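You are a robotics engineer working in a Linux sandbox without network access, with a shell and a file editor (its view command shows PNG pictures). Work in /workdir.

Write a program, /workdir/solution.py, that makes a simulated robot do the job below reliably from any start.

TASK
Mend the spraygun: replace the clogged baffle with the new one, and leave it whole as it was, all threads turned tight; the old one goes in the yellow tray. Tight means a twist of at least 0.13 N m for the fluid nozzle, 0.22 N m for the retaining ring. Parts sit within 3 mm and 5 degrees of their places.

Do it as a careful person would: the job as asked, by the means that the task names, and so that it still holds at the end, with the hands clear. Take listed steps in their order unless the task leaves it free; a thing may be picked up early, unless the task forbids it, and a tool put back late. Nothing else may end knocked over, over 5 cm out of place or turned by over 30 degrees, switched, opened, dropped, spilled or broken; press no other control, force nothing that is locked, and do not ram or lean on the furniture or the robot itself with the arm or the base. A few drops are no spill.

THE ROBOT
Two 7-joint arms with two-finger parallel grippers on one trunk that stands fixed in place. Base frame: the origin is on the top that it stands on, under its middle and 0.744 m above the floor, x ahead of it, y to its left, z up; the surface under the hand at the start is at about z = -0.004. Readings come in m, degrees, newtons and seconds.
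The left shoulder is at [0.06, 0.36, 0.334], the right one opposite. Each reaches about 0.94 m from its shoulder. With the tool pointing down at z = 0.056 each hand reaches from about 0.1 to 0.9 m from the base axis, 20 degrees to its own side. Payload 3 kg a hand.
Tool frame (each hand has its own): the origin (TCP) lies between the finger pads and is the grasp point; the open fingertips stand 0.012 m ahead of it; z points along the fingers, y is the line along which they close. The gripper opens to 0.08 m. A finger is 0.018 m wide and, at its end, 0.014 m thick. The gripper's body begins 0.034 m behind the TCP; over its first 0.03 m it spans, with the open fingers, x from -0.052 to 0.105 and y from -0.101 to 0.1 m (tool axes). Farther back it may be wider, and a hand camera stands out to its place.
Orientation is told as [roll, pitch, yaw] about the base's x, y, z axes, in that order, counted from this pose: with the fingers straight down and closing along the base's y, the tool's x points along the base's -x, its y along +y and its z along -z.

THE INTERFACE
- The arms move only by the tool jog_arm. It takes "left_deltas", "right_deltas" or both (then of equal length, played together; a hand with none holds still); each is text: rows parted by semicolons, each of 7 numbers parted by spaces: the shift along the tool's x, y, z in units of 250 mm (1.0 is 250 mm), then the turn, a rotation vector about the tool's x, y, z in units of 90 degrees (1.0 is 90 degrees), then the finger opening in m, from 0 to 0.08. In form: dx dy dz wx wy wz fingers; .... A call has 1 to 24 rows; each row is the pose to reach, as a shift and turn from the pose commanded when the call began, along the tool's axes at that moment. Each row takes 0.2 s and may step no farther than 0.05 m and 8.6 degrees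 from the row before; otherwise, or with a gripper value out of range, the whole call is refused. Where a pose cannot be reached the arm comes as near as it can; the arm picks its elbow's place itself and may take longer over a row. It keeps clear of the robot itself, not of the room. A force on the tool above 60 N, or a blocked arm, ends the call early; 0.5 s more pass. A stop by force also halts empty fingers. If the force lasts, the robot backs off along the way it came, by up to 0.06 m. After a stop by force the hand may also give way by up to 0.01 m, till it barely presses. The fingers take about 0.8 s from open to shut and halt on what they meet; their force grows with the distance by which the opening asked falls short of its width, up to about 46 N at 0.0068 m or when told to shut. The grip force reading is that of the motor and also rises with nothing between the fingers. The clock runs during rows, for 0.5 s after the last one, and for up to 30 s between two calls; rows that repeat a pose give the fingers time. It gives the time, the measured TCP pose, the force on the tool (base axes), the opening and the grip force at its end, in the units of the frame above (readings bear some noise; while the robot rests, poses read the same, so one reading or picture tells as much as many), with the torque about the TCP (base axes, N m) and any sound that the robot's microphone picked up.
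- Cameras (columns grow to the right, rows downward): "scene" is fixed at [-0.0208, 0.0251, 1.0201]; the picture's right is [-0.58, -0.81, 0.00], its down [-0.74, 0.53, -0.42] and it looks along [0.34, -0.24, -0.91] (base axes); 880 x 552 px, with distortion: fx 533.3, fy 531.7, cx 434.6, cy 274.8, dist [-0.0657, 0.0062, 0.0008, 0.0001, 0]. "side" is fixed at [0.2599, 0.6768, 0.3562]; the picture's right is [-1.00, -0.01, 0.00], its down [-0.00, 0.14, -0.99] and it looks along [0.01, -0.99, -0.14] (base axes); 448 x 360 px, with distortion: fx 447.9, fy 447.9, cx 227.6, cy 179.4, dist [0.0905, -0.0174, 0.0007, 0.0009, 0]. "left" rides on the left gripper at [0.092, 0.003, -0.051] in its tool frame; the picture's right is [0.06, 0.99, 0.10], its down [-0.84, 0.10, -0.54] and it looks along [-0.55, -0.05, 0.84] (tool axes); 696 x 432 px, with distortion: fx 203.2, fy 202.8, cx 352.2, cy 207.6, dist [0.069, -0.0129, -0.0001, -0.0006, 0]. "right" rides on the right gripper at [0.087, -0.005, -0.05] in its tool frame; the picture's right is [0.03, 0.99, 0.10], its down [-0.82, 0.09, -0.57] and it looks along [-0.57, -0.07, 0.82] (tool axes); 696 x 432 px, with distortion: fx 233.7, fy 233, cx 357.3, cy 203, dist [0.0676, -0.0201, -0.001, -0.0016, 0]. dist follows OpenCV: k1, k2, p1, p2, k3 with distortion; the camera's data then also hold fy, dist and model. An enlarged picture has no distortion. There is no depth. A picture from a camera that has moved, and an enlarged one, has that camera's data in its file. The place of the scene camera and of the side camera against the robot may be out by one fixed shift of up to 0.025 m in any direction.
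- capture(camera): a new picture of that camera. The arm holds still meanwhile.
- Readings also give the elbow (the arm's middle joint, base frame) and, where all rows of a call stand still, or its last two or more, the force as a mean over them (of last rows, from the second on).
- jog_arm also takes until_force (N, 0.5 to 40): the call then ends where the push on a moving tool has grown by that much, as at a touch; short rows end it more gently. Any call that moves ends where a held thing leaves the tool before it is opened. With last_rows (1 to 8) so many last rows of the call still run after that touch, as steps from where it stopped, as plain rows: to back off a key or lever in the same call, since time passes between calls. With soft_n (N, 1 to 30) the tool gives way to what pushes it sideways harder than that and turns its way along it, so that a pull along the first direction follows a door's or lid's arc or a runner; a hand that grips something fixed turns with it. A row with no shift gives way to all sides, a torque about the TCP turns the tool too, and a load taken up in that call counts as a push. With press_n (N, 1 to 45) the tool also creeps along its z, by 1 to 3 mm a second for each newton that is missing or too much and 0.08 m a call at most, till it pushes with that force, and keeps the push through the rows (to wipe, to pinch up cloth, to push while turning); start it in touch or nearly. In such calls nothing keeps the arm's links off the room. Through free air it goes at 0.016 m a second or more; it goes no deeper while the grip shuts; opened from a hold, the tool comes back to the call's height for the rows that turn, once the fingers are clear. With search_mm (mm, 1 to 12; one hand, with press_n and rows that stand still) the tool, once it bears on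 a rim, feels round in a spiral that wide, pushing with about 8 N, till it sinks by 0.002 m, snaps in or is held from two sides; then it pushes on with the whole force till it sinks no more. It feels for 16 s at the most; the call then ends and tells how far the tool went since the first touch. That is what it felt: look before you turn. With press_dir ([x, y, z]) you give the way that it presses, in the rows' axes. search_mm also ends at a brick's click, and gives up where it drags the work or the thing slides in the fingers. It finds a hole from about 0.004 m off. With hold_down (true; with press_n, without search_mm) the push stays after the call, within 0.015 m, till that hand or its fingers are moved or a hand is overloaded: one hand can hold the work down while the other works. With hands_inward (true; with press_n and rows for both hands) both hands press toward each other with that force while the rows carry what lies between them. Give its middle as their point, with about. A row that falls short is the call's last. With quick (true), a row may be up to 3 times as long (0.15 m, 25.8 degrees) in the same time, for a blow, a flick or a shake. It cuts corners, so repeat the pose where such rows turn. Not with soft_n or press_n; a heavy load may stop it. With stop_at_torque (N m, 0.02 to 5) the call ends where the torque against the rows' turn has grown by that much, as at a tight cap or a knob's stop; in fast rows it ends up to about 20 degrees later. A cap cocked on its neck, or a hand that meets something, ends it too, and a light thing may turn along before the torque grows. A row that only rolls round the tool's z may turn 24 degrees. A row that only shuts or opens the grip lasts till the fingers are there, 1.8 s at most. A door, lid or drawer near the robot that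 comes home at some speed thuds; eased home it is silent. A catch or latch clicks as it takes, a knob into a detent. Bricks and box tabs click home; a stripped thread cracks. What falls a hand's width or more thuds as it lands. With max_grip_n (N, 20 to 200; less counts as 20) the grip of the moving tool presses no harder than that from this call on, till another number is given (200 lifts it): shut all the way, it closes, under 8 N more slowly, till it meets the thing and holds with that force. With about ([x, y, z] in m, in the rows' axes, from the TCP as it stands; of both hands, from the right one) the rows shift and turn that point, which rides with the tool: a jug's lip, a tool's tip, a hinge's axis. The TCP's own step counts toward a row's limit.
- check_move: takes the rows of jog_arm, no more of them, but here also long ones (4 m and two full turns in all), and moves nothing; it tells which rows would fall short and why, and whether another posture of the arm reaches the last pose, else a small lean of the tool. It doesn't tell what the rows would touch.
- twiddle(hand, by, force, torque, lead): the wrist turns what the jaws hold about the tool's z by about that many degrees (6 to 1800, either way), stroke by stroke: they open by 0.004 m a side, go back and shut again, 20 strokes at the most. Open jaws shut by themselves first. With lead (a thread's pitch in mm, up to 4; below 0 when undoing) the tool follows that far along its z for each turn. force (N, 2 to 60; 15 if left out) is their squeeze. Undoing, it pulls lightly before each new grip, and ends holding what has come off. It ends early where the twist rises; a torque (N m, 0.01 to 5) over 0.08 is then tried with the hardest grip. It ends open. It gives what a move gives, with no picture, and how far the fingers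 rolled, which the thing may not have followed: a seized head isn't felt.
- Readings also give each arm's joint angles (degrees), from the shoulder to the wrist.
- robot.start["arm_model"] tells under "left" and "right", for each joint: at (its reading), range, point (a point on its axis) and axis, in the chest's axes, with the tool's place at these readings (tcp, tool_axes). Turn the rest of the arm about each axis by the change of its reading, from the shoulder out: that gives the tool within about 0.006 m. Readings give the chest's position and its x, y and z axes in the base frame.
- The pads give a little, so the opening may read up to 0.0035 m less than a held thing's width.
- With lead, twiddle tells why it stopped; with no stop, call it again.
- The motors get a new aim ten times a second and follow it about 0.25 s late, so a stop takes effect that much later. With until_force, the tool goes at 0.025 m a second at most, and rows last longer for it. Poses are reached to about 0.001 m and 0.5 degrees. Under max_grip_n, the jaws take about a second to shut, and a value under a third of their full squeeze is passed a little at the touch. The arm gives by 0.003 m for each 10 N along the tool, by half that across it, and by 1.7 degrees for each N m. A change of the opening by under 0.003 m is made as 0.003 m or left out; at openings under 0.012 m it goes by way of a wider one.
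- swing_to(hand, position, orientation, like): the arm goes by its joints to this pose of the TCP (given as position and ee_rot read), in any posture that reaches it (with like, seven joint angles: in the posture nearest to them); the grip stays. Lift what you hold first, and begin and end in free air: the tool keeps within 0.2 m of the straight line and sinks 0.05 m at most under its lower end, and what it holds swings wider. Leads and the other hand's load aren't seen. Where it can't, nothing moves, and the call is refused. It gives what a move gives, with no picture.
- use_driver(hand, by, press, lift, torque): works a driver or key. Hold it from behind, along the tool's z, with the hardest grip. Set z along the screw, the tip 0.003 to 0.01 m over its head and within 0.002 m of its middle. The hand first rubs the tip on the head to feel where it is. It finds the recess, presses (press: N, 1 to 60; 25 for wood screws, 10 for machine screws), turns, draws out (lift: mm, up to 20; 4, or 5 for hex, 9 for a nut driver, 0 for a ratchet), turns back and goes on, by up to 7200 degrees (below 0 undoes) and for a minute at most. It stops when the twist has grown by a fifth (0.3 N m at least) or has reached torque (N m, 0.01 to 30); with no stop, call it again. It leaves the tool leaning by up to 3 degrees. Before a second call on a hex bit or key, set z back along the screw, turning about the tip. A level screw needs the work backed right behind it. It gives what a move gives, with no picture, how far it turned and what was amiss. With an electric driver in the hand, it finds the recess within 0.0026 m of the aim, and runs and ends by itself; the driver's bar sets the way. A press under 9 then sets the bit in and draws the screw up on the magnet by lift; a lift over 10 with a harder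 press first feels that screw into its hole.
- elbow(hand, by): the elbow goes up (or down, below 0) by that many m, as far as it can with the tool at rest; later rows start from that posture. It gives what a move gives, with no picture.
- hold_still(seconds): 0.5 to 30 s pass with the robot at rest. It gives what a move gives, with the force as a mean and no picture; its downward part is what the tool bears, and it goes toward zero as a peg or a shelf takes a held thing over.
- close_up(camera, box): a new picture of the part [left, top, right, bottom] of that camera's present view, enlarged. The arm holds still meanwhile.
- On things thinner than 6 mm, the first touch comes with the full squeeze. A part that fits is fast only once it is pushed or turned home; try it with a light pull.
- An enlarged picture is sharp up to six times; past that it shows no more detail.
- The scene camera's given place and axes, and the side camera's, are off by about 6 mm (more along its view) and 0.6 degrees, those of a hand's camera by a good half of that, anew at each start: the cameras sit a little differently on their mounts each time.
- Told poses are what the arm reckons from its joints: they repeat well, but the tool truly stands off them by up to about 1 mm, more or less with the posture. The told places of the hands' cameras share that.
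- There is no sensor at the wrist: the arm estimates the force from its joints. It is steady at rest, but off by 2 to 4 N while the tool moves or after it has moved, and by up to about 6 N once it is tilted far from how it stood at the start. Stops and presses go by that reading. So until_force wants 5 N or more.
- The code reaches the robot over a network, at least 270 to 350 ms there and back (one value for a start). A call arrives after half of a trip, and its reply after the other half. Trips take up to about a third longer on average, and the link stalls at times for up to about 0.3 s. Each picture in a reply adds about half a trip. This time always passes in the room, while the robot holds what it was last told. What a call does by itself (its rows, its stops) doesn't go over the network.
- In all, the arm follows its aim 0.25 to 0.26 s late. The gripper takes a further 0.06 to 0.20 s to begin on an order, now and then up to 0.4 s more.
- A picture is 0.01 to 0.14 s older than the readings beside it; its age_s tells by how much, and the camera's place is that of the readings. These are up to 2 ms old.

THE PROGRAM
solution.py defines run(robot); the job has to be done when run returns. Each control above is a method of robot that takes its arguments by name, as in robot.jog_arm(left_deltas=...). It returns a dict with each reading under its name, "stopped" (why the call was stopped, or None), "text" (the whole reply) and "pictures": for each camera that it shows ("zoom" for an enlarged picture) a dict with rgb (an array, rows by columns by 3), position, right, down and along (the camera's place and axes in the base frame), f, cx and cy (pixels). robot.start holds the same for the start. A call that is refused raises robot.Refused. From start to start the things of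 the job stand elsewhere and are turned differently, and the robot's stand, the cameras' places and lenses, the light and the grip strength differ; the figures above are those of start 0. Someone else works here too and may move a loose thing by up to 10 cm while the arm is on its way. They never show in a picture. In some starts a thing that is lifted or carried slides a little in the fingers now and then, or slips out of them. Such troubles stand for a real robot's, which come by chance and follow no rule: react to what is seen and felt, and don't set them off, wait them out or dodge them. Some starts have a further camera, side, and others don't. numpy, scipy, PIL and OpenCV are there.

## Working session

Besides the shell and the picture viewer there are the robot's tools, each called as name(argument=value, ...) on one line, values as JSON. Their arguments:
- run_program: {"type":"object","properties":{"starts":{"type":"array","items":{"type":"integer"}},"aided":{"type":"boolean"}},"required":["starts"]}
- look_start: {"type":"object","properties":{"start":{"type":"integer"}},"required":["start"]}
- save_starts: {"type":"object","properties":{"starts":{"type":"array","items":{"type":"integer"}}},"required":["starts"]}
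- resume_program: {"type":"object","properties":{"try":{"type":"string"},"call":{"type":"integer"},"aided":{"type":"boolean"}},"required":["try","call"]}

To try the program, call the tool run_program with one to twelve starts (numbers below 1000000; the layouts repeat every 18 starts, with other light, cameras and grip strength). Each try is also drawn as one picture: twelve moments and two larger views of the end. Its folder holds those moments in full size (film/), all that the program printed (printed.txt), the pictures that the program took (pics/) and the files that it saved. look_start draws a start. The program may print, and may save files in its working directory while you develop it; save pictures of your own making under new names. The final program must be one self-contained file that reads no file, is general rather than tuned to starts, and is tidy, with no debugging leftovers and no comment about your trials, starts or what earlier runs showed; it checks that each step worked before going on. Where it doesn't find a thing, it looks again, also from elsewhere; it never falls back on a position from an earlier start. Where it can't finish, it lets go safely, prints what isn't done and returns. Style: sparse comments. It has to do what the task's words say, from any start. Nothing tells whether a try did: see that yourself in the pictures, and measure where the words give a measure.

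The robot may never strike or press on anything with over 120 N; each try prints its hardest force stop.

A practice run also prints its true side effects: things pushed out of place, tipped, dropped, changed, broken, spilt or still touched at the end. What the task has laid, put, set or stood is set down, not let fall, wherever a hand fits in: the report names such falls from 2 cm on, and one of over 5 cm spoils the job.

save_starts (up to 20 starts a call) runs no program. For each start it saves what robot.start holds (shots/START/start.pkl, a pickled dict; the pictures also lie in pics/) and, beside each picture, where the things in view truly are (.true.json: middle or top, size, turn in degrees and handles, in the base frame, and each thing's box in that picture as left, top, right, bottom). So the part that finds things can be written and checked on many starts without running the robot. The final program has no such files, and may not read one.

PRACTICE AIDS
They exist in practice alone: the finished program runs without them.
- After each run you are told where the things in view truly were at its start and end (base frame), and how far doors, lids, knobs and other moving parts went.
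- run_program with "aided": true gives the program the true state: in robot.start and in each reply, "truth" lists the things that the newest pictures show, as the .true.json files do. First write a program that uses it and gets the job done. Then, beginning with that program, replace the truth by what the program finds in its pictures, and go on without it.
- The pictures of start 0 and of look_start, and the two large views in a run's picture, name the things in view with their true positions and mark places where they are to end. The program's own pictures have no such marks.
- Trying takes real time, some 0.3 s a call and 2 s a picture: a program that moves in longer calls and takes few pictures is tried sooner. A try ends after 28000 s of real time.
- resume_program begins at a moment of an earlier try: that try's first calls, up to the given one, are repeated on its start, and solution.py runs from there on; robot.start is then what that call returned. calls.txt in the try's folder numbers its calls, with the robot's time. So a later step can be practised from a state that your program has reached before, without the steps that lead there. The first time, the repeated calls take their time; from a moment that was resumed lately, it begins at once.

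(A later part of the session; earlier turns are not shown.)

```bash
cd /workdir && wc -l dev/src/* && cat dev/build.py && cat dev/src/a_geometry.py dev/src/b_shapes.py
```

```text
   162 dev/src/a_geometry.py
   229 dev/src/b_shapes.py
   139 dev/src/c_fitting.py
   422 dev/src/d_arm.py
   235 dev/src/e_bench.py
   238 dev/src/f_hands.py
   779 dev/src/g_job.py
  2204 total
import glob,sys
src=''.join(open(f).read() for f in sorted(glob.glob('/workdir/dev/src/*.py'))).rstrip()+'\n'
open('/workdir/dev/sol.py','w').write(src)
if len(sys.argv)>1:
    extra='' if sys.argv[1]=='final' else '\n\n'+open('/workdir/dev/logger.py').read()+''.join('\n\n'+open(f).read() for f in sys.argv[1:] if f!='log')
    open('/workdir/solution.py','w').write(src+extra)
print(len(src.splitlines()),'lines')
"""Mend the spray gun: strip its head, swap the baffle, and build the head up again.

A hand pose is (x, y, z, yaw, tilt): the jaws always close level, and tilt leans the hand about them.
"""
from collections import namedtuple
from functools import lru_cache
from itertools import islice

import cv2
import numpy as np
from scipy import ndimage, optimize
from scipy.spatial import ConvexHull, KDTree
from scipy.spatial.transform import Rotation

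MM = 0.001
X_AXIS, Y_AXIS, UP = np.eye(3)
FINGERS_DOWN = np.diag([-1.0, 1.0, -1.0])


class Trouble(Exception):
    """A step did not work."""


# ---------------------------------------------------------------- geometry

def unit(v):
    return v / np.maximum(np.linalg.norm(v, axis=-1, keepdims=True), 1e-12)


def wrap(degrees, period=360.0):
    return (degrees + period / 2) % period - period / 2


def heading(degrees):
    return np.array([np.cos(np.radians(degrees)), np.sin(np.radians(degrees)), 0.0])


def bearing(v):
    return np.degrees(np.arctan2(v[1], v[0]))


def level_gap(a, b):
    return np.hypot(a[0] - b[0], a[1] - b[1])


def turn(vector_degrees):
    return cv2.Rodrigues(np.radians(np.asarray(vector_degrees, float)))[0]


def turn_vector(matrix):
    return Rotation.from_matrix(matrix).as_rotvec(degrees=True)


def make_pose(point, yaw, tilt=0.0):
    return np.array([*point, yaw, tilt], float)


def tool_axes(pose):
    return turn(UP * pose[3]) @ FINGERS_DOWN @ turn(Y_AXIS * pose[4])


def shifted(pose, shift):
    return make_pose(pose[:3] + shift, *pose[3:])


def at_height(pose, z):
    return shifted(pose, UP * (z - pose[2]))


def grid(*ranges):
    return np.stack(np.meshgrid(*ranges, indexing="ij"), -1).reshape(-1, len(ranges))


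def along_edges(corners, spacing, closed=True):
    """Points along a polygon's sides, and the sides' directions there."""
    corners = np.asarray(corners, float)
    ends = np.roll(corners, -1, axis=0)
    points, tangents = [], []
    for a, b in list(zip(corners, ends))[:None if closed else -1]:
        n = max(2, round(np.linalg.norm(b - a) / spacing))
        points.append(a + np.outer((np.arange(n) + 0.5) / n, b - a))
        tangents.append(np.tile(unit(b - a), (n, 1)))
    return np.vstack(points), np.vstack(tangents)


class View:
    """A picture with its camera; the columns of axes are right, down and along."""

    def __init__(self, rgb, origin, axes, focal, centre, dist=None, grey=None):
        self.rgb, self.origin, self.axes = rgb, origin, axes
        self.focal, self.centre, self.dist, self.grey = np.asarray(focal), np.asarray(centre), dist, grey

    @classmethod
    def of(cls, pic):
        axes = Rotation.from_matrix(np.column_stack([pic["right"], pic["down"], pic["along"]])).as_matrix()
        dist = np.array(pic["dist"], float) if pic.get("dist") is not None else None
        return cls(np.asarray(pic["rgb"]), np.array(pic["position"], float), axes,
                   (pic["f"], pic.get("fy", pic["f"])), (pic["cx"], pic["cy"]), dist)

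    def placed(self, origin, axes):
        return View(self.rgb, origin, axes, self.focal, self.centre, self.dist, self.grey)

    @property
    def size(self):
        return np.array(self.rgb.shape[1::-1])

    def project(self, points):
        local = (np.asarray(points) - self.origin) @ self.axes
        depth = np.maximum(local[..., 2], 1e-4)
        x, y = local[..., 0] / depth, local[..., 1] / depth
        if self.dist is not None:
            k1, k2, p1, p2, k3 = self.dist
            x, y = np.clip(x, -9, 9), np.clip(y, -9, 9)
            r2 = np.minimum(x * x + y * y, 3.5)
            gain = 1 + r2 * (k1 + r2 * (k2 + r2 * k3))
            x, y = (x * gain + 2 * p1 * x * y + p2 * (r2 + 2 * x * x),
                    y * gain + p1 * (r2 + 2 * y * y) + 2 * p2 * x * y)
        return np.stack([x, y], -1) * self.focal + self.centre

    def shows(self, points, border=0):
        uv = self.project(points)
        return np.all((uv >= border) & (uv <= self.size - 1 - border), axis=-1)

    def range_to(self, point):
        return np.linalg.norm(point - self.origin)

    def sample(self, points, image=None, border=cv2.BORDER_CONSTANT):
        """Values of the picture (or of an image like it) at a rows x columns array of points."""
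        uv = np.clip(self.project(points), -99, 9999).astype(np.float32)
        return cv2.remap(self.rgb if image is None else image, uv, None, cv2.INTER_LINEAR, borderMode=border)

    def tones(self, points):
        """Hue, saturation and brightness at a rows x columns array of points; the table is grey and 1."""
        return cv2.cvtColor((self.sample(points) / self.grey).astype(np.float32), cv2.COLOR_RGB2HSV)

    def without(self, solids):
        """The view with the solids blacked out."""
        rgb = self.rgb.copy()
        for solid in solids:
            points = solid.filling()
            ahead = unit(points - self.origin) @ self.axes[:, 2] > 0.2
            if ahead.sum() > 2:
                cv2.fillConvexPoly(rgb, cv2.convexHull(self.project(points[ahead]).astype(np.int32)), (0, 0, 0))
        return View(rgb, self.origin, self.axes, self.focal, self.centre, self.dist, self.grey)

    def facing(self, point, half, pixel):
        """The same sight by an ideal camera aimed at the point, with pixels of a given size there."""
        n = 2 * round(half / pixel)
        along = unit(point - self.origin)
        right = unit(np.cross(self.axes[:, 1], along))
        down = np.cross(along, right)
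        steps = (np.arange(n) - (n - 1) / 2) * pixel
        plane = point + steps[None, :, None] * right + steps[:, None, None] * down
        shrink = np.linalg.norm(self.project(point + right * pixel) - self.project(point))
        image = self.rgb.astype(np.float32)
        if shrink > 1.2:
            image = cv2.GaussianBlur(image, (0, 0), 0.4 * min(shrink, 12))
        return View(self.sample(plane, image, cv2.BORDER_REPLICATE), self.origin,
                    np.column_stack([right, down, along]), [self.range_to(point) / pixel] * 2,
                    [(n - 1) / 2] * 2, grey=self.grey)


# ---------------------------------------------------------------- shapes

def circle(radius, centre, spacing):
    angles = np.linspace(0, 2 * np.pi, max(6, round(2 * np.pi * radius / spacing)), endpoint=False)
    out = np.column_stack([np.cos(angles), np.sin(angles), 0 * angles])
    return centre + radius * out, np.cross(UP, out)


def joined(curves):
    return tuple(np.vstack(column) for column in zip(*curves))


class Shape:
    """Turned parts, in mm: anticlockwise outlines of (radius, height), drawn lines and convex lumps."""

    CELL, SPACING = 0.2, 1.2

    def __init__(self, outlines, lines=(), lumps=()):
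        self.outlines = [np.array(outline, float) for outline in outlines]
        self.lines, self.lumps = list(lines), list(lumps)
        corners = np.vstack(self.outlines)
        self.radius, self.low = corners[:, 0].max(), corners[:, 1].min()
        self.high = max([corners[:, 1].max()] + [lump[:, 2].max() for lump in lumps])
        curves = [circle(r, UP * z, self.SPACING) for r, z in np.unique(corners, axis=0) if r > 0] + self.lines
        for lump in self.lumps:
            curves += [along_edges(lump[:4], self.SPACING), along_edges(lump[4:], self.SPACING)]
            curves += [along_edges(lump[i::4], self.SPACING, closed=False) for i in range(4)]
        self.creases = joined(curves)
        self.skin = np.vstack([circle(r, UP * z, 5)[0] for outline in self.outlines
                               for r, z in along_edges(outline, 4)[0]])
        self.planes = [ConvexHull(lump).equations for lump in self.lumps]
        section = np.zeros(self.cells(self.radius, self.high)[::-1] + 3, np.uint8)
        for outline in self.outlines:
            cv2.fillPoly(section, [self.cells(*outline.T).T.astype(np.int32)], 1)
        self.section = cv2.erode(section, np.ones((3, 3))) > 0

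    @classmethod
    def stack(cls, *layers):
        return cls([outline + (0, z) for shape, z in layers for outline in shape.outlines],
                   [(points + UP * z, tangents) for shape, z in layers for points, tangents in shape.lines],
                   [lump + UP * z for shape, z in layers for lump in shape.lumps])

    def cells(self, r, z):
        return np.rint([r / self.CELL, (z - self.low) / self.CELL + 2]).astype(int)

    def contains(self, points):
        column, row = self.cells(np.hypot(points[..., 0], points[..., 1]), points[..., 2])
        rows, columns = self.section.shape
        inside = self.section[np.clip(row, 0, rows - 1), np.minimum(column, columns - 1)]
        for planes in self.planes:
            inside |= (points @ planes[:, :3].T + planes[:, 3]).max(-1) < -0.15
        return inside

    def edges(self, eye):
        """Points and tangents of the creases and contours that can be seen from the eye."""
        curves = [self.creases]
        for outline in self.outlines:
            for (r0, z0), (r1, z1) in zip(outline, np.roll(outline, -1, axis=0)):
                cosine = (r0 + (r1 - r0) * (eye[2] - z0) / max(z1 - z0, 1e-6)) / max(np.hypot(*eye[:2]), 1e-6)
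                if z1 - z0 > 1.5 and abs(cosine) < 1:
                    for side in (-1, 1):
                        out = heading(bearing(eye) + side * np.degrees(np.arccos(cosine)))
                        curves.append(along_edges([r0 * out + UP * z0, r1 * out + UP * z1], self.SPACING, False))
        points, tangents = joined(curves)
        seen = self.seen(points, eye)
        return points[seen], tangents[seen]

    def seen(self, points, eye):
        marches = points[:, None] + unit(eye - points)[:, None] * np.geomspace(0.5, 55, 45)[:, None]
        return ~self.contains(marches).any(1)


class Wire:
    """A shape of lines alone, in mm."""

    def __init__(self, curves):
        self.creases = joined(curves)
        points = self.creases[0]
        self.radius, self.low, self.high = np.hypot(*points[:, :2].T).max(), points[:, 2].min(), points[:, 2].max()
        self.skin = points * [0.8, 0.8, 1]

    def edges(self, eye):
        return self.creases

    def seen(self, points, eye):
        return np.ones(len(points), bool)


class Body:
    """A shape at a place."""

    def __init__(self, shape, origin, axes=None, scale=1.0):
        self.shape, self.origin, self.scale = shape, np.array(origin, float), scale
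        self.axes = np.eye(3) if axes is None else axes

    def world(self, points):
        return self.origin + np.asarray(points) @ self.axes.T * self.scale * MM

    def local(self, points):
        return (points - self.origin) @ self.axes / (self.scale * MM)

    def contains(self, points):
        return self.shape.contains(self.local(points))

    def on_axis(self, height):
        return self.world(UP * height)

    @property
    def middle(self):
        return self.on_axis((self.shape.low + self.shape.high) / 2)

    @property
    def reach(self):
        return np.hypot(self.shape.radius, (self.shape.high - self.shape.low) / 2) * self.scale * MM

    @property
    def yaw(self):
        return bearing(self.axes[:, 0])

    @property
    def lean(self):
        return np.degrees(np.arccos(np.clip(self.axes[2, 2], -1, 1)))

    @property
    def bottom(self):
        return self.world(self.shape.creases[0])[:, 2].min()

    def moved(self, shift=(0, 0, 0), twist=(0, 0, 0), growth=0.0):
        """Shifted, and turned and grown about its middle."""
        rotation, middle = turn(twist), self.middle
        return Body(self.shape, middle + shift + rotation @ (self.origin - middle) * (1 + growth),
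                    rotation @ self.axes, self.scale * (1 + growth))

    def edges(self, view, screens=()):
        """The edges, in the shape's own frame, that are in the picture and behind no screen; none of them twice."""
        points, tangents = self.shape.edges(self.local(view.origin))
        world = self.world(points)
        seen = view.shows(world, 3)
        marches = world[:, None] + unit(view.origin - world)[:, None] * np.geomspace(0.001, 0.08, 30)[:, None]
        for screen in screens:
            seen &= ~screen.contains(marches).any(1)
        near = 0.55 * MM * view.focal[0] / view.range_to(self.middle)
        for first, second in sorted(KDTree(view.project(world)).query_pairs(near)):
            seen[second] &= not seen[first]
        return points[seen], tangents[seen]


def horn(side):
    return np.array([(side * x, y, z) for x, y, z in [
        (4.55, -4, 21.8), (11, -4, 21.8), (11, 4, 21.8), (4.55, 4, 21.8),
        (7.75, -2.7, 29.9), (10.5, -2.7, 29.9), (10.5, 2.7, 29.9), (7.75, 2.7, 29.9)]])


NECK_SHAPE = Shape([[(3.9, -14), (15.75, -14), (15.75, -10.5), (14.5, -10.5), (14.5, -1.2), (13.4, 0), (6.6, 0),
                     (6.6, 7), (5.65, 8), (3.9, 8)]])
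BAFFLE_SHAPE = Shape([[(7.1, 0), (12.35, 0), (12.35, 10.3), (7.1, 10.3)]],
                     [circle(1.05, 9.9 * heading(a) + UP * z, 1.2) for a in range(0, 360, 30) for z in (0, 10.3)])
NOZZLE_SHAPE = Shape([[(0, 0.2), (2.6, 0.2), (3.6, 1.2), (3.6, 8.7), (9.27, 8.7), (9.27, 11), (8.4, 11), (8.4, 21),
                       (6.3, 21), (1.1, 28.8), (0, 28.8)]],
                     [along_edges([8.55 * heading(a) + UP * z for z in (11, 21)], 1.2, False) for a in range(15, 360, 30)])
CAP_SHAPE = Shape([[(10, 0), (13.8, 0), (13.8, 2.6), (12.2, 2.6), (12.2, 20.35), (10.85, 21.8), (2.5, 21.8),
                    (10, 13)]], lumps=[horn(1), horn(-1)])
RING_SHAPE = Shape([[(15.2, 0), (18.6, 0), (19.35, 0.9), (19.35, 20.6), (18.95, 21.9), (17.65, 23.4), (12.85, 23.4),
                     (12.85, 20.5), (15.2, 20.5)]])
BLOCK_SHAPE = Wire([along_edges(side * np.array(line), 2, closed=False) for side in (-1, 1) for line in (
    [(-22.5, 16.6, 0), (22.5, 16.6, 0)], [(25.75, -13.5, 0), (25.75, 13.5, 0)])]
    + [circle(4.7, 0 * UP, 0.7), circle(2.9, (19.1, 0, 1.1), 2), circle(2.9, (-19.1, 0, 1.1), 2)])
PAD_SHAPES = {side: Wire([along_edges(np.array(line) * [1, side, 1], 0.8, closed=False) for line in (
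    [(8.85, 8.6, -5.4), (8.85, 8.6, 7)], [(-8.3, 7.65, -6.5), (8.3, 7.65, -6.5)], [(8.4, 1, 8.8), (8.4, 7.6, 8.8)],
    [(-8.85, 0, 0), (-8.85, 0, -6.4), (-8.85, 7.2, -6.4)], [(8.85, 0, -6.4), (8.85, 7.2, -6.4)])]) for side in (-1, 1)}


class Colour(namedtuple("Colour", "hue span saturation brightness")):
    def mask(self, tones):
        hue, saturation, brightness = np.moveaxis(tones, -1, 0)
        return ((np.abs(wrap(hue - self.hue)) <= self.span) & (saturation == np.clip(saturation, *self.saturation))
                & (brightness == np.clip(brightness, *self.brightness)))


BLUE = Colour(215, 28, (0.42, 1), (0.05, 9))
BRASS = Colour(40, 26, (0.38, 1), (0.1, 9))
YELLOW = Colour(44, 16, (0.5, 1), (0.3, 9))
RED = Colour(0, 30, (0.28, 1), (0.1, 9))
WOOD = Colour(35, 50, (0.18, 1), (0.4, 9))
WHITE = Colour(0, 180, (0, 0.3), (1.1, 9))
STEEL = Colour(0, 180, (0, 0.45), (0.02, 9))
DARK = Colour(0, 180, (0, 0.5), (0.02, 0.62))
BARE = Colour(0, 180, (0, 0.14), (0.68, 1.25))

Thread = namedtuple("Thread", "pitch length torque")


class Part:
    """A thing to be found, and where it was last seen. Sizes are in mm, for a gun of scale 1.

    The jaws take it across width, down to the height tip. It bears on its face at the height foot, and
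    belongs at the height seat on the gun. It looks the same after a turn by period, and can rest at the leans.
    """

    def __init__(self, name, shape, colour, width=0.0, tip=0.0, foot=0.0, seat=0.0, period=0, leans=(0,),
                 thread=None, grip=35):
        self.name, self.shape, self.colour, self.thread, self.grip = name, shape, colour, thread, grip
        self.width, self.tip, self.foot, self.seat, self.period, self.leans = width, tip, foot, seat, period, leans
        self.body = self.hold = None
        self.fallen = self.lost = False

    def spun(self, body):
        step = 10 if self.period < 90 else 15
        return [body.moved(twist=body.axes[:, 2] * spin) for spin in range(0, max(self.period, 1), step)]

    def seen_as(self, body):
        """Takes a new sighting; of the turns that look alike, the one nearest to the last is meant."""
        spin = turn_vector(body.axes.T @ self.body.axes)[2]
        self.body = body.moved(twist=body.axes[:, 2] * (spin - wrap(spin, self.period or 1)))

    def resting(self, point, scale):
        """The ways in which it can lie with its middle over a point of a floor."""
        bodies = []
        for lean in self.leans:
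            body = Body(self.shape, point, turn(Y_AXIS * lean), scale)
            body = body.moved([*(point - body.middle)[:2], point[2] - body.bottom])
            if lean % 180:
                rolled = self.spun(body)[::3]
                bodies += [other.moved(twist=UP * yaw) for other in rolled for yaw in range(0, 360, 15)]
            else:
                bodies += self.spun(body)
        return bodies
```

```bash
cd /workdir && cat dev/src/c_fitting.py
```

```text
# ---------------------------------------------------------------- fitting shapes to pictures

def direction_code(x, y):
    """Four numbers for a line's normal; the product of two codes is 1 for parallel lines, 0 on average."""
    double = (x + 1j * y) ** 2 / np.maximum(x * x + y * y, 1e-18)
    return (np.stack([double.real, double.imag, (double ** 2).real, (double ** 2).imag], -1) / 2 ** 0.5).astype("f4")


class Edges:
    """A view's edges, thinned, with strengths from 0 to 1."""

    def __init__(self, view, contrast=0.02):
        self.view = view
        image = cv2.GaussianBlur(np.log(view.rgb.astype(np.float32) + 25), (0, 0), 0.8)
        gx, gy = (cv2.Scharr(image, cv2.CV_32F, *order, scale=1 / 32) for order in ((1, 0), (0, 1)))
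        normal = np.sqrt(((gx + 1j * gy) ** 2).mean(-1))
        size = np.abs(normal)
        ridge = (size / (cv2.dilate(size, np.ones((3, 3))) + 1e-9)) ** 3
        strength = ridge * size ** 2 / (size ** 2 + contrast ** 2)
        self.field = direction_code(normal.real, normal.imag) * strength[..., None]

    def outline(self, points, tangents):
        uv = self.view.project(points)
        along = unit(self.view.project(points + tangents * 0.1 * MM) - uv)
        return uv, along[..., ::-1] * [1, -1]

    def across(self, uv, normals, offsets):
        """How well an edge is borne out at each offset along its normal."""
        places = np.clip(uv[:, None] + normals[:, None] * offsets[:, None], -9, 9999).astype(np.float32)
        codes = cv2.remap(self.field, places, None, cv2.INTER_LINEAR)
        return np.maximum((codes * direction_code(*normals.T)[:, None]).sum(-1), 0)

    def of_body(self, body, screens=()):
        points, tangents = body.edges(self.view, screens)
        return self.outline(body.world(points), tangents @ body.axes.T)

    def support(self, body, screens=()):
        """The share of a body's edges that the picture bears out; those of every direction have to show."""
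        uv, normals = self.of_body(body, screens)
        if len(uv) <= 20:
            return 0.0
        borne = self.across(uv, normals, np.linspace(-1, 1, 5)).max(1)
        shares = np.column_stack([normals @ heading(angle)[:2] for angle in range(0, 180, 30)]) ** 4
        return min(borne.mean(), 1.4 * (borne @ shares / (shares.sum(0) + 1e-6)).min())

    def search(self, bodies, within, screens=(), blur=1.0):
        """Slides each body across the line of sight; gives (score, moved body, body), the best first."""
        field = cv2.GaussianBlur(self.field, (0, 0), blur) * (1 + 2 * blur ** 2) ** 0.5
        found = []
        for body in bodies:
            uv, normals = self.of_body(body, screens)
            if len(uv) < 20:
                continue
            low = np.floor(uv.min(0)).astype(int)
            cells = np.rint(uv - low).astype(int)
            stamp = np.zeros((*(cells.max(0)[::-1] + 1), 4), np.float32)
            np.add.at(stamp, (cells[:, 1], cells[:, 0]), direction_code(*normals.T) / (len(uv) + 20))
            pixel = self.view.range_to(body.middle) / self.view.focal[0]
            n = int(within / pixel) + 1
            padded = cv2.copyMakeBorder(field, n, n, n, n, cv2.BORDER_CONSTANT)
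            window = padded[low[1]:low[1] + stamp.shape[0] + 2 * n, low[0]:low[0] + stamp.shape[1] + 2 * n]
            _, score, _, place = cv2.minMaxLoc(cv2.matchTemplate(window, stamp, cv2.TM_CCORR))
            found.append((score, body.moved(self.view.axes[:, :2] @ (np.array(place) - n) * pixel), body))
        return sorted(found, key=lambda item: -item[0])


def refine(scene, spreads, blurs=(3, 2, 2, 1.4, 1.4, 1, 1, 0.8, 0.8), screens=(), start=None):
    """Adjusts the numbers x, known to within their spreads, till the bodies lie on the pictures' edges.

    scene(x) lists (edges, view, body).
    """
    spreads = np.maximum(spreads, 1e-9)
    x = np.zeros(len(spreads)) if start is None else start / spreads
    for blur in blurs:
        offsets = np.linspace(-2.5 * blur, 2.5 * blur, 2 * int(4 * blur) + 3)
        nudged = [scene((x + 0.01 * step) * spreads) for step in np.eye(len(x))]
        terms = []
        for i, (edges, view, body) in enumerate(scene(x * spreads)):
            edges.view = view
            points, tangents = body.edges(view, screens)
            if len(points):
                uv, normals = edges.outline(body.world(points), tangents @ body.axes.T)
                moves = np.array([other[i][1].project(other[i][2].world(points)) - uv for other in nudged])
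                terms.append((edges, uv, normals, (moves * normals).sum(-1).T / 0.01))
        step = np.zeros(len(x))
        for _ in range(4):
            matrix, pull = np.eye(len(x)), -x - step
            for edges, uv, normals, slopes in terms:
                votes = edges.across(uv + normals * (slopes @ step)[:, None], normals, offsets) ** 2
                votes *= np.exp(-0.5 * (offsets / blur) ** 2) * (offsets[1] - offsets[0])
                total = votes.sum(1)
                weights = total / (total + 0.3) / (2 * blur) ** 2
                matrix += slopes.T @ (slopes * weights[:, None])
                pull += slopes.T @ (weights * (votes @ offsets) / (total + 1e-9))
            step += np.linalg.solve(matrix, pull)
        x = x + step
    for edges, view, _ in scene(x * spreads):
        edges.view = view
    return x * spreads


Sighting = namedtuple("Sighting", "support body edges")


def surest(sightings):
    return max(sightings, key=lambda sighting: sighting.support)


def polish(view, rough, colour, normal, give, twists, screens=()):
    """Fits a body that may slide within a plane, leave it by about give, turn by about the twists, and spin."""
    pixel = max(rough.reach / 120, 0.2 * MM, view.range_to(rough.middle) / 1800)
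    near, frame = view.facing(rough.middle, 1.25 * rough.reach, pixel), np.linalg.svd([normal])[2]
    edges = Edges(near, contrast=0.01)

    def adjusted(x):
        return rough.moved(x[:3] @ frame, x[3:6] + x[6] * rough.axes[:, 2])

    body = adjusted(refine(lambda x: [(edges, near, adjusted(x))], [give, 0.004, 0.004, *twists, 10], screens=screens))
    skin = body.world(body.shape.skin[body.shape.seen(body.shape.skin, body.local(view.origin))])
    shade = np.clip(np.median(near.rgb / near.grey), 0.6, 1)
    coloured = colour.mask(near.tones(skin[None]) / [1, 1, shade]).mean()
    return Sighting(edges.support(body, screens) * min(1.0, 0.3 + 2.5 * coloured), body, edges)


def spot(view, guesses, colour, within, normal, give, twists, screens=()):
    """The best fit of any of the guesses, within some distance of them. The first guess is the likeliest."""
    middle, reach = guesses[0].middle, guesses[0].reach
    apart = max(np.linalg.norm(guess.middle - middle) for guess in guesses)
    pixel = max(reach / 55, 0.35 * MM, view.range_to(middle) / 1800)
    coarse = Edges(view.facing(middle, 1.3 * reach + within + apart, pixel))
    sightings = [Sighting(0.0, guesses[0], coarse)]
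    alike = [guess for guess in guesses if guess.axes[:, 2] @ guesses[0].axes[:, 2] > 0.999]
    for _, body, guess in coarse.search(guesses, within, screens)[:4] + coarse.search(alike, 0.002, screens)[:1]:
        ray = unit(body.middle - view.origin)
        body = body.moved(ray * ((guess.middle - body.middle) @ normal) / (ray @ normal))
        sightings.append(polish(view, body, colour, normal, give, twists, screens))
    return surest(sightings)
```

```bash
cd /workdir && cat dev/src/d_arm.py
```

```text
# ---------------------------------------------------------------- the robot

class Solid:
    """An obstacle: a box whose upright corners may be rounded, or only its wall, with padding all round."""

    def __init__(self, centre, half, axes=None, corner=0.0, wall=None, padding=0.0):
        self.centre, self.half = np.array(centre, float), np.array(half, float)
        self.axes = np.eye(3) if axes is None else axes
        self.corner, self.wall, self.padding = corner, wall, padding

    @classmethod
    def between(cls, low, high, origin=(0, 0, 0), axes=None, scale=1.0, corner=0.0):
        low, high = np.array(low) * scale, np.array(high) * scale
        axes = np.eye(3) if axes is None else axes
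        return cls(origin + axes @ (low + high) / 2, (high - low) / 2, axes, corner * scale)

    @classmethod
    def post(cls, foot, radius, height, axes=None):
        return cls.between((-radius, -radius, 0), (radius, radius, height), foot, axes, corner=radius)

    @classmethod
    def rod(cls, a, b, radius):
        return cls((a + b) / 2, X_AXIS * np.linalg.norm(b - a) / 2, np.linalg.svd([b - a])[2].T, padding=radius)

    def carried(self, point, axes):
        return Solid(point + axes @ self.centre, self.half, axes @ self.axes, self.corner)

    def filling(self):
        points = self.centre + grid(*[np.linspace(-1, 1, 11)] * 3) * (self.half + self.padding) @ self.axes.T
        return points[self.contains(points)]

    def contains(self, points):
        return self.distance(points) < 0.4 * MM

    def distance(self, points):
        out = np.abs((points - self.centre) @ self.axes) - self.half
        a, b, up = out[..., 0] + self.corner, out[..., 1] + self.corner, out[..., 2]
        side = np.hypot(np.maximum(a, 0), np.maximum(b, 0)) + np.minimum(np.maximum(a, b), 0) - self.corner
        if self.wall:
            side = np.abs(side + self.wall / 2) - self.wall / 2
        return np.hypot(np.maximum(side, 0), np.maximum(up, 0)) + np.minimum(np.maximum(side, up), 0) - self.padding


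def box_skin(low, high, spacing, taper=1.0):
    points = grid(*(np.linspace(a, b, 2 + int((b - a) / spacing)) for a, b in zip(low, high)))
    points = points[np.any(np.isclose(points, low) | np.isclose(points, high), axis=1)]
    points[:, 0] *= np.interp(points[:, 2], (low[2], high[2]), (1, taper))
    return points


FULL_OPENING = 0.08
PAD_MIDDLE, PAD_HALF = 0.003, 0.009
FINGER_SKIN = MM * np.vstack([box_skin((-9, 0, -5), (9, 14, 12), 5), box_skin((-10, 10, -18), (10, 21, -10), 8),
                              box_skin((-11, 10, -34), (11, 26, -22), 8)])
HAND_SKIN = MM * np.vstack([
    box_skin((-30, -102, -109), (30, 102, -34), 11, taper=0.65), box_skin((-36, 30, -142), (36, 90, -112), 21),
    box_skin((-6, -104, -126), (6, -44, -110), 21), box_skin((-53, -17, -82), (-35, 17, -45), 13),
    *(circle(44, UP * z, 18)[0] for z in (-112, -135, -160)), np.linspace((38, 0, -88), (74, 0, -72), 5),
    *(along_edges([(96, y, -47), (113, y, -69), (89, y, -86), (73, y, -63)], 7)[0] for y in (-15, 0, 15))])
MAST = [Solid.post((0, 0, -0.02), 0.055, 0.062), Solid.post((0, 0, 0.04), 0.047, 0.05),
        Solid.between((-0.108, -0.029, 0.085), (0.076, 0.029, 0.11)),
        Solid.post((-0.002, 0, 0.1), 0.02, 1.0, turn(Y_AXIS * -10.5))]
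PEDESTALS = [solid for y in (0.36, -0.36) for solid in (
    Solid.between((-0.1, y - 0.095, -0.02), (0.135, y + 0.095, 0.04), corner=0.05),
    Solid.between((-0.085, y - 0.075, 0.0), (0.13, y + 0.075, 0.15), corner=0.06),
    Solid.post((0.06, y, 0.15), 0.07, 0.1), Solid.post((0.06, y, 0.25), 0.09, 0.16))]
KEPT_CLEAR = [Solid.post((0.06, y, 0.04), 0.099, 0.37) for y in (0.36, -0.36)]
FOOTPLATES = [Solid.between((-0.102, y - 0.097, -0.02), (0.162, y + 0.097, 0.003)) for y in (0.36, -0.36)]


def finger_skin(opening):
    one = FINGER_SKIN + Y_AXIS * opening / 2
    return np.vstack([one, one * [1, -1, 1]])


def finger_solids(opening):
    return [Solid((0, side * (opening / 2 + y), z), half) for side in (-1, 1)
            for y, z, half in ((0.007, 0.003, (0.009, 0.007, 0.0092)), (0.017, -0.02, (0.01, 0.009, 0.015)))]


def squared_up(hold):
    """A body in the tool's frame, as the jaws centre it."""
    hold = hold.moved(twist=np.degrees(np.cross(hold.axes[:, 2], unit(hold.axes[:, 2] * [1, 0, 1]))))
    return hold.moved(-Y_AXIS * hold.middle[1])


def in_frame(body, point, axes):
    return Body(body.shape, axes.T @ (body.origin - point), axes.T @ body.axes, body.scale)


def hold_at(body, point, axes):
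    return squared_up(in_frame(body, point, axes))


def upright_tilt(hold):
    return np.degrees(np.arctan2(hold.axes[0, 2], -hold.axes[2, 2]))


Posture = namedtuple("Posture", "q spare miss links")


class Chain:
    """An arm's kinematics."""

    STRETCHED, STRAIGHT = 42, 30
    RADII = np.array([0.06, 0.06, 0.058, 0.058, 0.042, 0.052, 0.05])

    def __init__(self, model, chest, sign):
        self.sign = sign
        self.at, self.limits = np.array(model["at"]), np.array(model["range"])
        self.points, self.axes = np.array(model["point"]) + chest, unit(np.array(model["axis"]))
        self.tcp, self.tool = np.array(model["tcp"]) + chest, np.array(model["tool_axes"]).T

    def forward(self, q):
        """Joint points, joint axes, the TCP and the tool's axes."""
        rotation, shift = np.eye(3), np.zeros(3)
        points, axes = np.empty((7, 3)), np.empty((7, 3))
        for i in range(7):
            points[i], axes[i] = rotation @ self.points[i] + shift, rotation @ self.axes[i]
            step = turn(axes[i] * (q[i] - self.at[i]))
            rotation, shift = step @ rotation, step @ (shift - points[i]) + points[i]
        return points, axes, rotation @ self.tcp + shift, rotation @ self.tool

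    def easy_yaw(self, point):
        """The yaw that leaves the wrist in the middle of its range."""
        return bearing(point[:3] - self.points[0]) + self.sign * self.limits[6].mean()

    @staticmethod
    def error(pose, state):
        return np.r_[pose[:3] - state[2], 0.2 * cv2.Rodrigues(tool_axes(pose) @ state[3].T)[0].ravel()]

    def step(self, q, state, error):
        points, axes, tcp, _ = state
        jacobian = np.radians(np.vstack([np.cross(axes, tcp - points).T, 0.2 * axes.T]))
        goal, free = q, np.ones(7, bool)
        while True:
            part = jacobian * free
            wanted = goal + part.T @ np.linalg.solve(part @ part.T + 1e-8 * np.eye(6), error - jacobian @ (goal - q))
            goal = np.clip(wanted, *self.limits.T)
            if np.all(goal == wanted):
                return q + (goal - q) / max(1, np.abs(goal - q).max() / 25)
            free &= goal == wanted

    def trace(self, q, poses):
        """Follows poses with the least turning of the joints, as the robot does."""
        postures, state = [], self.forward(q)
        for pose in poses:
            error = self.error(pose, state)
            for _ in range(4):
                q = self.step(q, state, error)
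                state = self.forward(q)
                error = self.error(pose, state)
                if np.linalg.norm(error) < 0.002:
                    break
            spare = min((q - self.limits[:, 0]).min(), (self.limits[:, 1] - q).min(), (q[3] - self.STRETCHED) / 4)
            miss = max(0, np.linalg.norm(error) - 0.002, (self.STRAIGHT - q[3]) * MM)
            postures.append(Posture(q, spare, miss, self.links(*state)))
        return postures

    def upright(self, pose, swivel=0):
        """The posture for a high pose that has the elbow over the arm, or swivelled to one side."""
        azimuth = bearing(pose[:3] - self.points[0])
        q = np.array([swivel - self.sign * azimuth, -25, -swivel, 128, 0, 77, self.sign * (pose[3] - azimuth)])
        return self.trace(q, [pose] * 3)[-1]

    def links(self, points, axes, tcp, tool):
        """The ends of rods that cover the arm, from the shoulder to the hand."""
        shoulder, upper, elbow, wrist = points[[0, 2, 3, 5]]
        back, side = axes[4] * np.sign(axes[4] @ (elbow - wrist)), -self.sign * axes[5]
        return np.array([(shoulder - 0.07 * axes[1], shoulder + 0.07 * axes[1]), (shoulder, upper),
                         (elbow - 0.06 * axes[3], elbow + 0.06 * axes[3]), (wrist + 0.31 * back, wrist + 0.18 * back),
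                         (wrist + 0.18 * back + 0.05 * side, wrist + 0.085 * side), (wrist, wrist + 0.08 * side),
                         (tcp - 0.24 * tool[:, 2], tcp - 0.15 * tool[:, 2])])


class Camera:
    """A camera, with a correction (a shift and a turn in its own axes) of the place that is told for it."""

    def __init__(self, robot, name):
        self.robot, self.name = robot, name
        self.first = View.of(robot.start["pictures"][name])
        self.correction = np.zeros(6)
        self.grey = np.full(3, 128.0)

    def told(self):
        return self.first

    @staticmethod
    def nudged(view, axes, correction):
        return view.placed(view.origin + axes @ correction[:3], turn(axes @ correction[3:6]) @ view.axes)

    def corrected(self, view):
        view = self.nudged(view, self.told().axes, self.correction)
        view.grey = self.grey
        return view

    def capture(self):
        return self.corrected(View.of(self.robot.capture(camera=self.name)["pictures"][self.name]))

    def close_up(self, point, half):
        """An enlarged view of what lies round a point, or None if that is out of sight."""
        view = self.corrected(self.told())
        if not view.shows(point, 3):
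            return None
        along = unit(point - view.origin)
        across = unit(np.cross(along, view.axes[:, :2].T))
        uv = view.project(point + half * np.vstack([across, -across]))
        low = np.clip(np.floor(uv.min(0)), 0, view.size - 17)
        high = np.clip(np.ceil(uv.max(0)), low + 16, view.size)
        box = [int(v) for v in (*low, *high)]
        return self.corrected(View.of(self.robot.close_up(camera=self.name, box=box)["pictures"]["zoom"]))


class HandCamera(Camera):
    def __init__(self, robot, arm):
        super().__init__(robot, arm.side)
        self.arm = arm
        self.mount = self.in_tool_frame(self.first)

    def in_tool_frame(self, view):
        return view.placed(self.arm.axes.T @ (view.origin - self.arm.point), self.arm.axes.T @ view.axes)

    def told_at(self, point, axes):
        return self.mount.placed(point + axes @ self.mount.origin, axes @ self.mount.axes)

    def told(self):
        return self.told_at(self.arm.point, self.arm.axes)

    def sight_pads(self):
        """Shifts the camera till it sees the finger pads where they are; gives the sightings."""
        arm, axes = self.arm, self.told().axes
        pads = [Body(shape, arm.point + arm.axes[:, 1] * side * arm.width / 2, arm.axes)
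                for side, shape in PAD_SHAPES.items()]
        views = [self.close_up(pad.middle, 0.03).facing(pad.middle, 0.03, 0.25 * MM) for pad in pads]
        edges = [Edges(view, contrast=0.05) for view in views]

        def scene(x):
            return [(e, self.nudged(view, axes, np.r_[x, 0, 0, 0]), pad) for e, view, pad in zip(edges, views, pads)]

        def support(shift):
            return sum(e.support(pad.moved(-axes @ shift)) for e, pad in zip(rough, pads))

        rough = [Edges(view.facing(pad.middle, 0.03, 0.5 * MM), contrast=0.1) for view, pad in zip(views, pads)]
        shifts = [axes.T @ (pad.origin - body.origin) for e, pad in zip(rough, pads) for _, body, _ in e.search(
            [pad.moved(e.view.axes[:, 2] * depth) for depth in np.arange(-0.016, 0.017, 0.001)], 0.013)]
        self.correction[:3] += refine(scene, [0.01] * 3, start=max(shifts, key=support))
        return [(e, e.view, axes, pad) for e, pad in zip(edges, pads) if e.support(pad) > 0.35]


class Arm:
    """One arm. Rows count from the commanded pose, so an estimate of that is kept as the aim."""

    TOUCH_N = 7

    def __init__(self, robot, side, readings):
        self.robot, self.side, self.readings = robot, side, readings
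        self.sign = 1 if side == "left" else -1
        self.chain = Chain(robot.start["arm_model"][side], np.array(robot.start["chest position"]), self.sign)
        self.camera = HandCamera(robot, self)
        self.aim_point, self.aim_axes = self.point, self.axes
        self.opening = FULL_OPENING
        self.load = None
        self.gun = None

    def read(self, name):
        return np.array(self.readings[f"{self.side}_{name}"], float)

    @property
    def point(self):
        return self.read("position")

    @property
    def axes(self):
        return Rotation.from_euler("xyz", self.read("ee_rot"), degrees=True).as_matrix() @ FINGERS_DOWN

    @property
    def joints(self):
        return self.read("joint angles")

    @property
    def width(self):
        return float(self.read("grip_width"))

    @property
    def pose(self):
        axes = self.aim_axes
        tilt = np.degrees(np.arctan2(axes[2, 0], -axes[2, 2]))
        wound = bearing(self.point - self.chain.points[0]) + self.sign * self.joints[6]
        return make_pose(self.aim_point, wound + wrap(bearing(axes[:, 1]) - 90 - wound), tilt)

    def solids(self):
        hand = finger_solids(self.width) + [Solid.between((-0.02, -0.1, -0.11), (0.02, 0.1, -0.036))]
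        links = self.chain.links(*self.chain.forward(self.joints))
        return ([solid.carried(self.point, self.axes) for solid in hand]
                + [Solid.rod(*ends, radius) for ends, radius in zip(links, Chain.RADII)])

    def unwound(self, pose):
        easy = self.chain.easy_yaw(pose)
        return make_pose(pose[:3], easy + wrap(pose[3] - easy), pose[4])

    def mirrored(self, left_pose):
        return self.unwound(np.array(left_pose) * [1, self.sign, 1, self.sign, 1])

    def carried(self, hold):
        return Body(hold.shape, self.point + self.axes @ hold.origin, self.axes @ hold.axes, hold.scale)

    def take_in(self, reply, trust):
        """Keeps a reply's readings, and draws the aim toward the measured pose by the share trust."""
        self.readings.update({k: v for k, v in reply.items() if k.startswith(("left_", "right_"))})
        miss, twist = self.point - self.aim_point, turn_vector(self.axes @ self.aim_axes.T)
        if reply["stopped"] or np.linalg.norm(miss) > 0.003 or np.linalg.norm(twist) > 1.5:
            trust = 1.0
        self.aim_point, self.aim_axes = self.aim_point + trust * miss, turn(trust * twist) @ self.aim_axes
        if self.load and ("left the tool" in (reply["stopped"] or "") or self.width < 0.3 * self.load.width * MM):
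            part, self.load = self.load, None
            part.body, part.fallen, part.lost = self.carried(part.hold), True, True
            raise Trouble(f"the {part.name} slipped out of the fingers")
        return reply["stopped"]

    def rows(self, poses):
        rows, twist = [], np.zeros(3)
        for pose in poses:
            shift = self.aim_axes.T @ (pose[:3] - self.aim_point) / 0.25
            short = turn_vector(self.aim_axes.T @ tool_axes(pose)) / 90
            twist = short + 4 * unit(short) * np.round((twist - short) @ unit(short) / 4)
            rows.append(" ".join(f"{v:.6f}" for v in (*shift, *twist, self.opening)))
        return {f"{self.side}_deltas": "; ".join(rows)}

    @staticmethod
    def steps(waypoints, stride, swing=7.5):
        poses = []
        for a, b in zip(waypoints, waypoints[1:]):
            n = int(np.ceil(max(np.linalg.norm(b[:3] - a[:3]) / stride, np.linalg.norm(b[3:] - a[3:]) / swing, 1)))
            poses += [a + (b - a) * (i + 1) / n for i in range(n)]
        return poses

    def follow(self, waypoints, stride=0.04, swing=7.5, trust=0.5, **options):
        """Goes through the waypoints; gives the reason if it was stopped."""
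        poses = self.steps([self.pose, *waypoints], stride, swing)
        while poses:
            batch = (self.steps([self.pose, poses[0]], max(stride, 0.01) * 1.15, swing * 1.03) + poses[1:])
            batch, poses = batch[:24], batch[24:]
            reply = self.robot.jog_arm(**self.rows(batch), **options)
            self.aim_point, self.aim_axes = batch[-1][:3], tool_axes(batch[-1])
            stopped = self.take_in(reply, trust)
            if stopped:
                return stopped
            if np.linalg.norm(self.point - batch[-1][:3]) > 0.01:
                return "the pose is out of reach"
        return None

    def move(self, *waypoints, stride=0.04):
        stopped = self.follow(waypoints, stride)
        if stopped:
            raise Trouble(f"the {self.side} arm was stopped: {stopped}")

    def settle(self, pose):
        for _ in range(3):
            if np.linalg.norm(self.point - pose[:3]) < 0.6 * MM:
                return
            self.move(pose, stride=0.01)

    def feel(self, pose, stride=0.002, force=TOUCH_N):
        """Creeps toward a pose; tells whether it touched something on the way."""
        return bool(self.follow([pose], stride, trust=0.2, until_force=force))

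    def ease_to(self, pose, stride):
        """Goes to a pose unless something is in the way; a touch counts only if it is felt again."""
        for force in (self.TOUCH_N + 1, self.TOUCH_N + 4):
            if not self.feel(pose, stride, force):
                return True
            self.move(shifted(self.pose, 0.003 * unit(self.point - pose[:3])))
        return False

    def stand(self, rows=1, **options):
        text = "; ".join([f"0 0 0 0 0 0 {self.opening:.4f}"] * rows)
        reply = self.robot.jog_arm(**{f"{self.side}_deltas": text}, **options)
        self.take_in(reply, float("press_n" in options))
        return reply

    def open(self, opening=FULL_OPENING):
        self.load, self.opening = None, min(opening, FULL_OPENING)
        for _ in range(3):
            if abs(self.width - self.opening) < 0.0032:
                return
            self.stand()

    def shut(self, force):
        self.opening = 0.0
        for _ in range(3):
            self.stand(2, max_grip_n=force)
            if self.read("grip_force") > 0.4 * force:
                break
        return self.width

    def can_follow(self, waypoints):
        """Asks the robot whether a way is in reach and clear of its own body."""
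        poses = self.steps([self.pose, *waypoints], 1.0, 80)
        try:
            return "every row is in reach" in self.robot.check_move(**self.rows(poses[:24]))["text"]
        except self.robot.Refused:
            return False

    def swing(self, pose, q):
        """Goes by the joints from one high pose to another; tells whether it could."""
        angles = Rotation.from_matrix(tool_axes(pose) @ FINGERS_DOWN).as_euler("xyz", degrees=True)
        try:
            reply = self.robot.swing_to(hand=self.side, position=pose[:3].tolist(), orientation=angles.tolist(),
                                        like=q.tolist())
        except self.robot.Refused:
            return False
        self.aim_point, self.aim_axes = pose[:3], tool_axes(pose)
        return not self.take_in(reply, 0.0)

    def twiddle(self, **order):
        self.load = None
        reply = self.robot.twiddle(hand=self.side, **order)
        self.take_in(reply, 1.0)
        self.opening = 0.0 if self.read("grip_force") > 5 else min(self.width, FULL_OPENING)
        return abs(float(reply.get("fingers rolled", 0.0))), reply["stopped"] or ""
```

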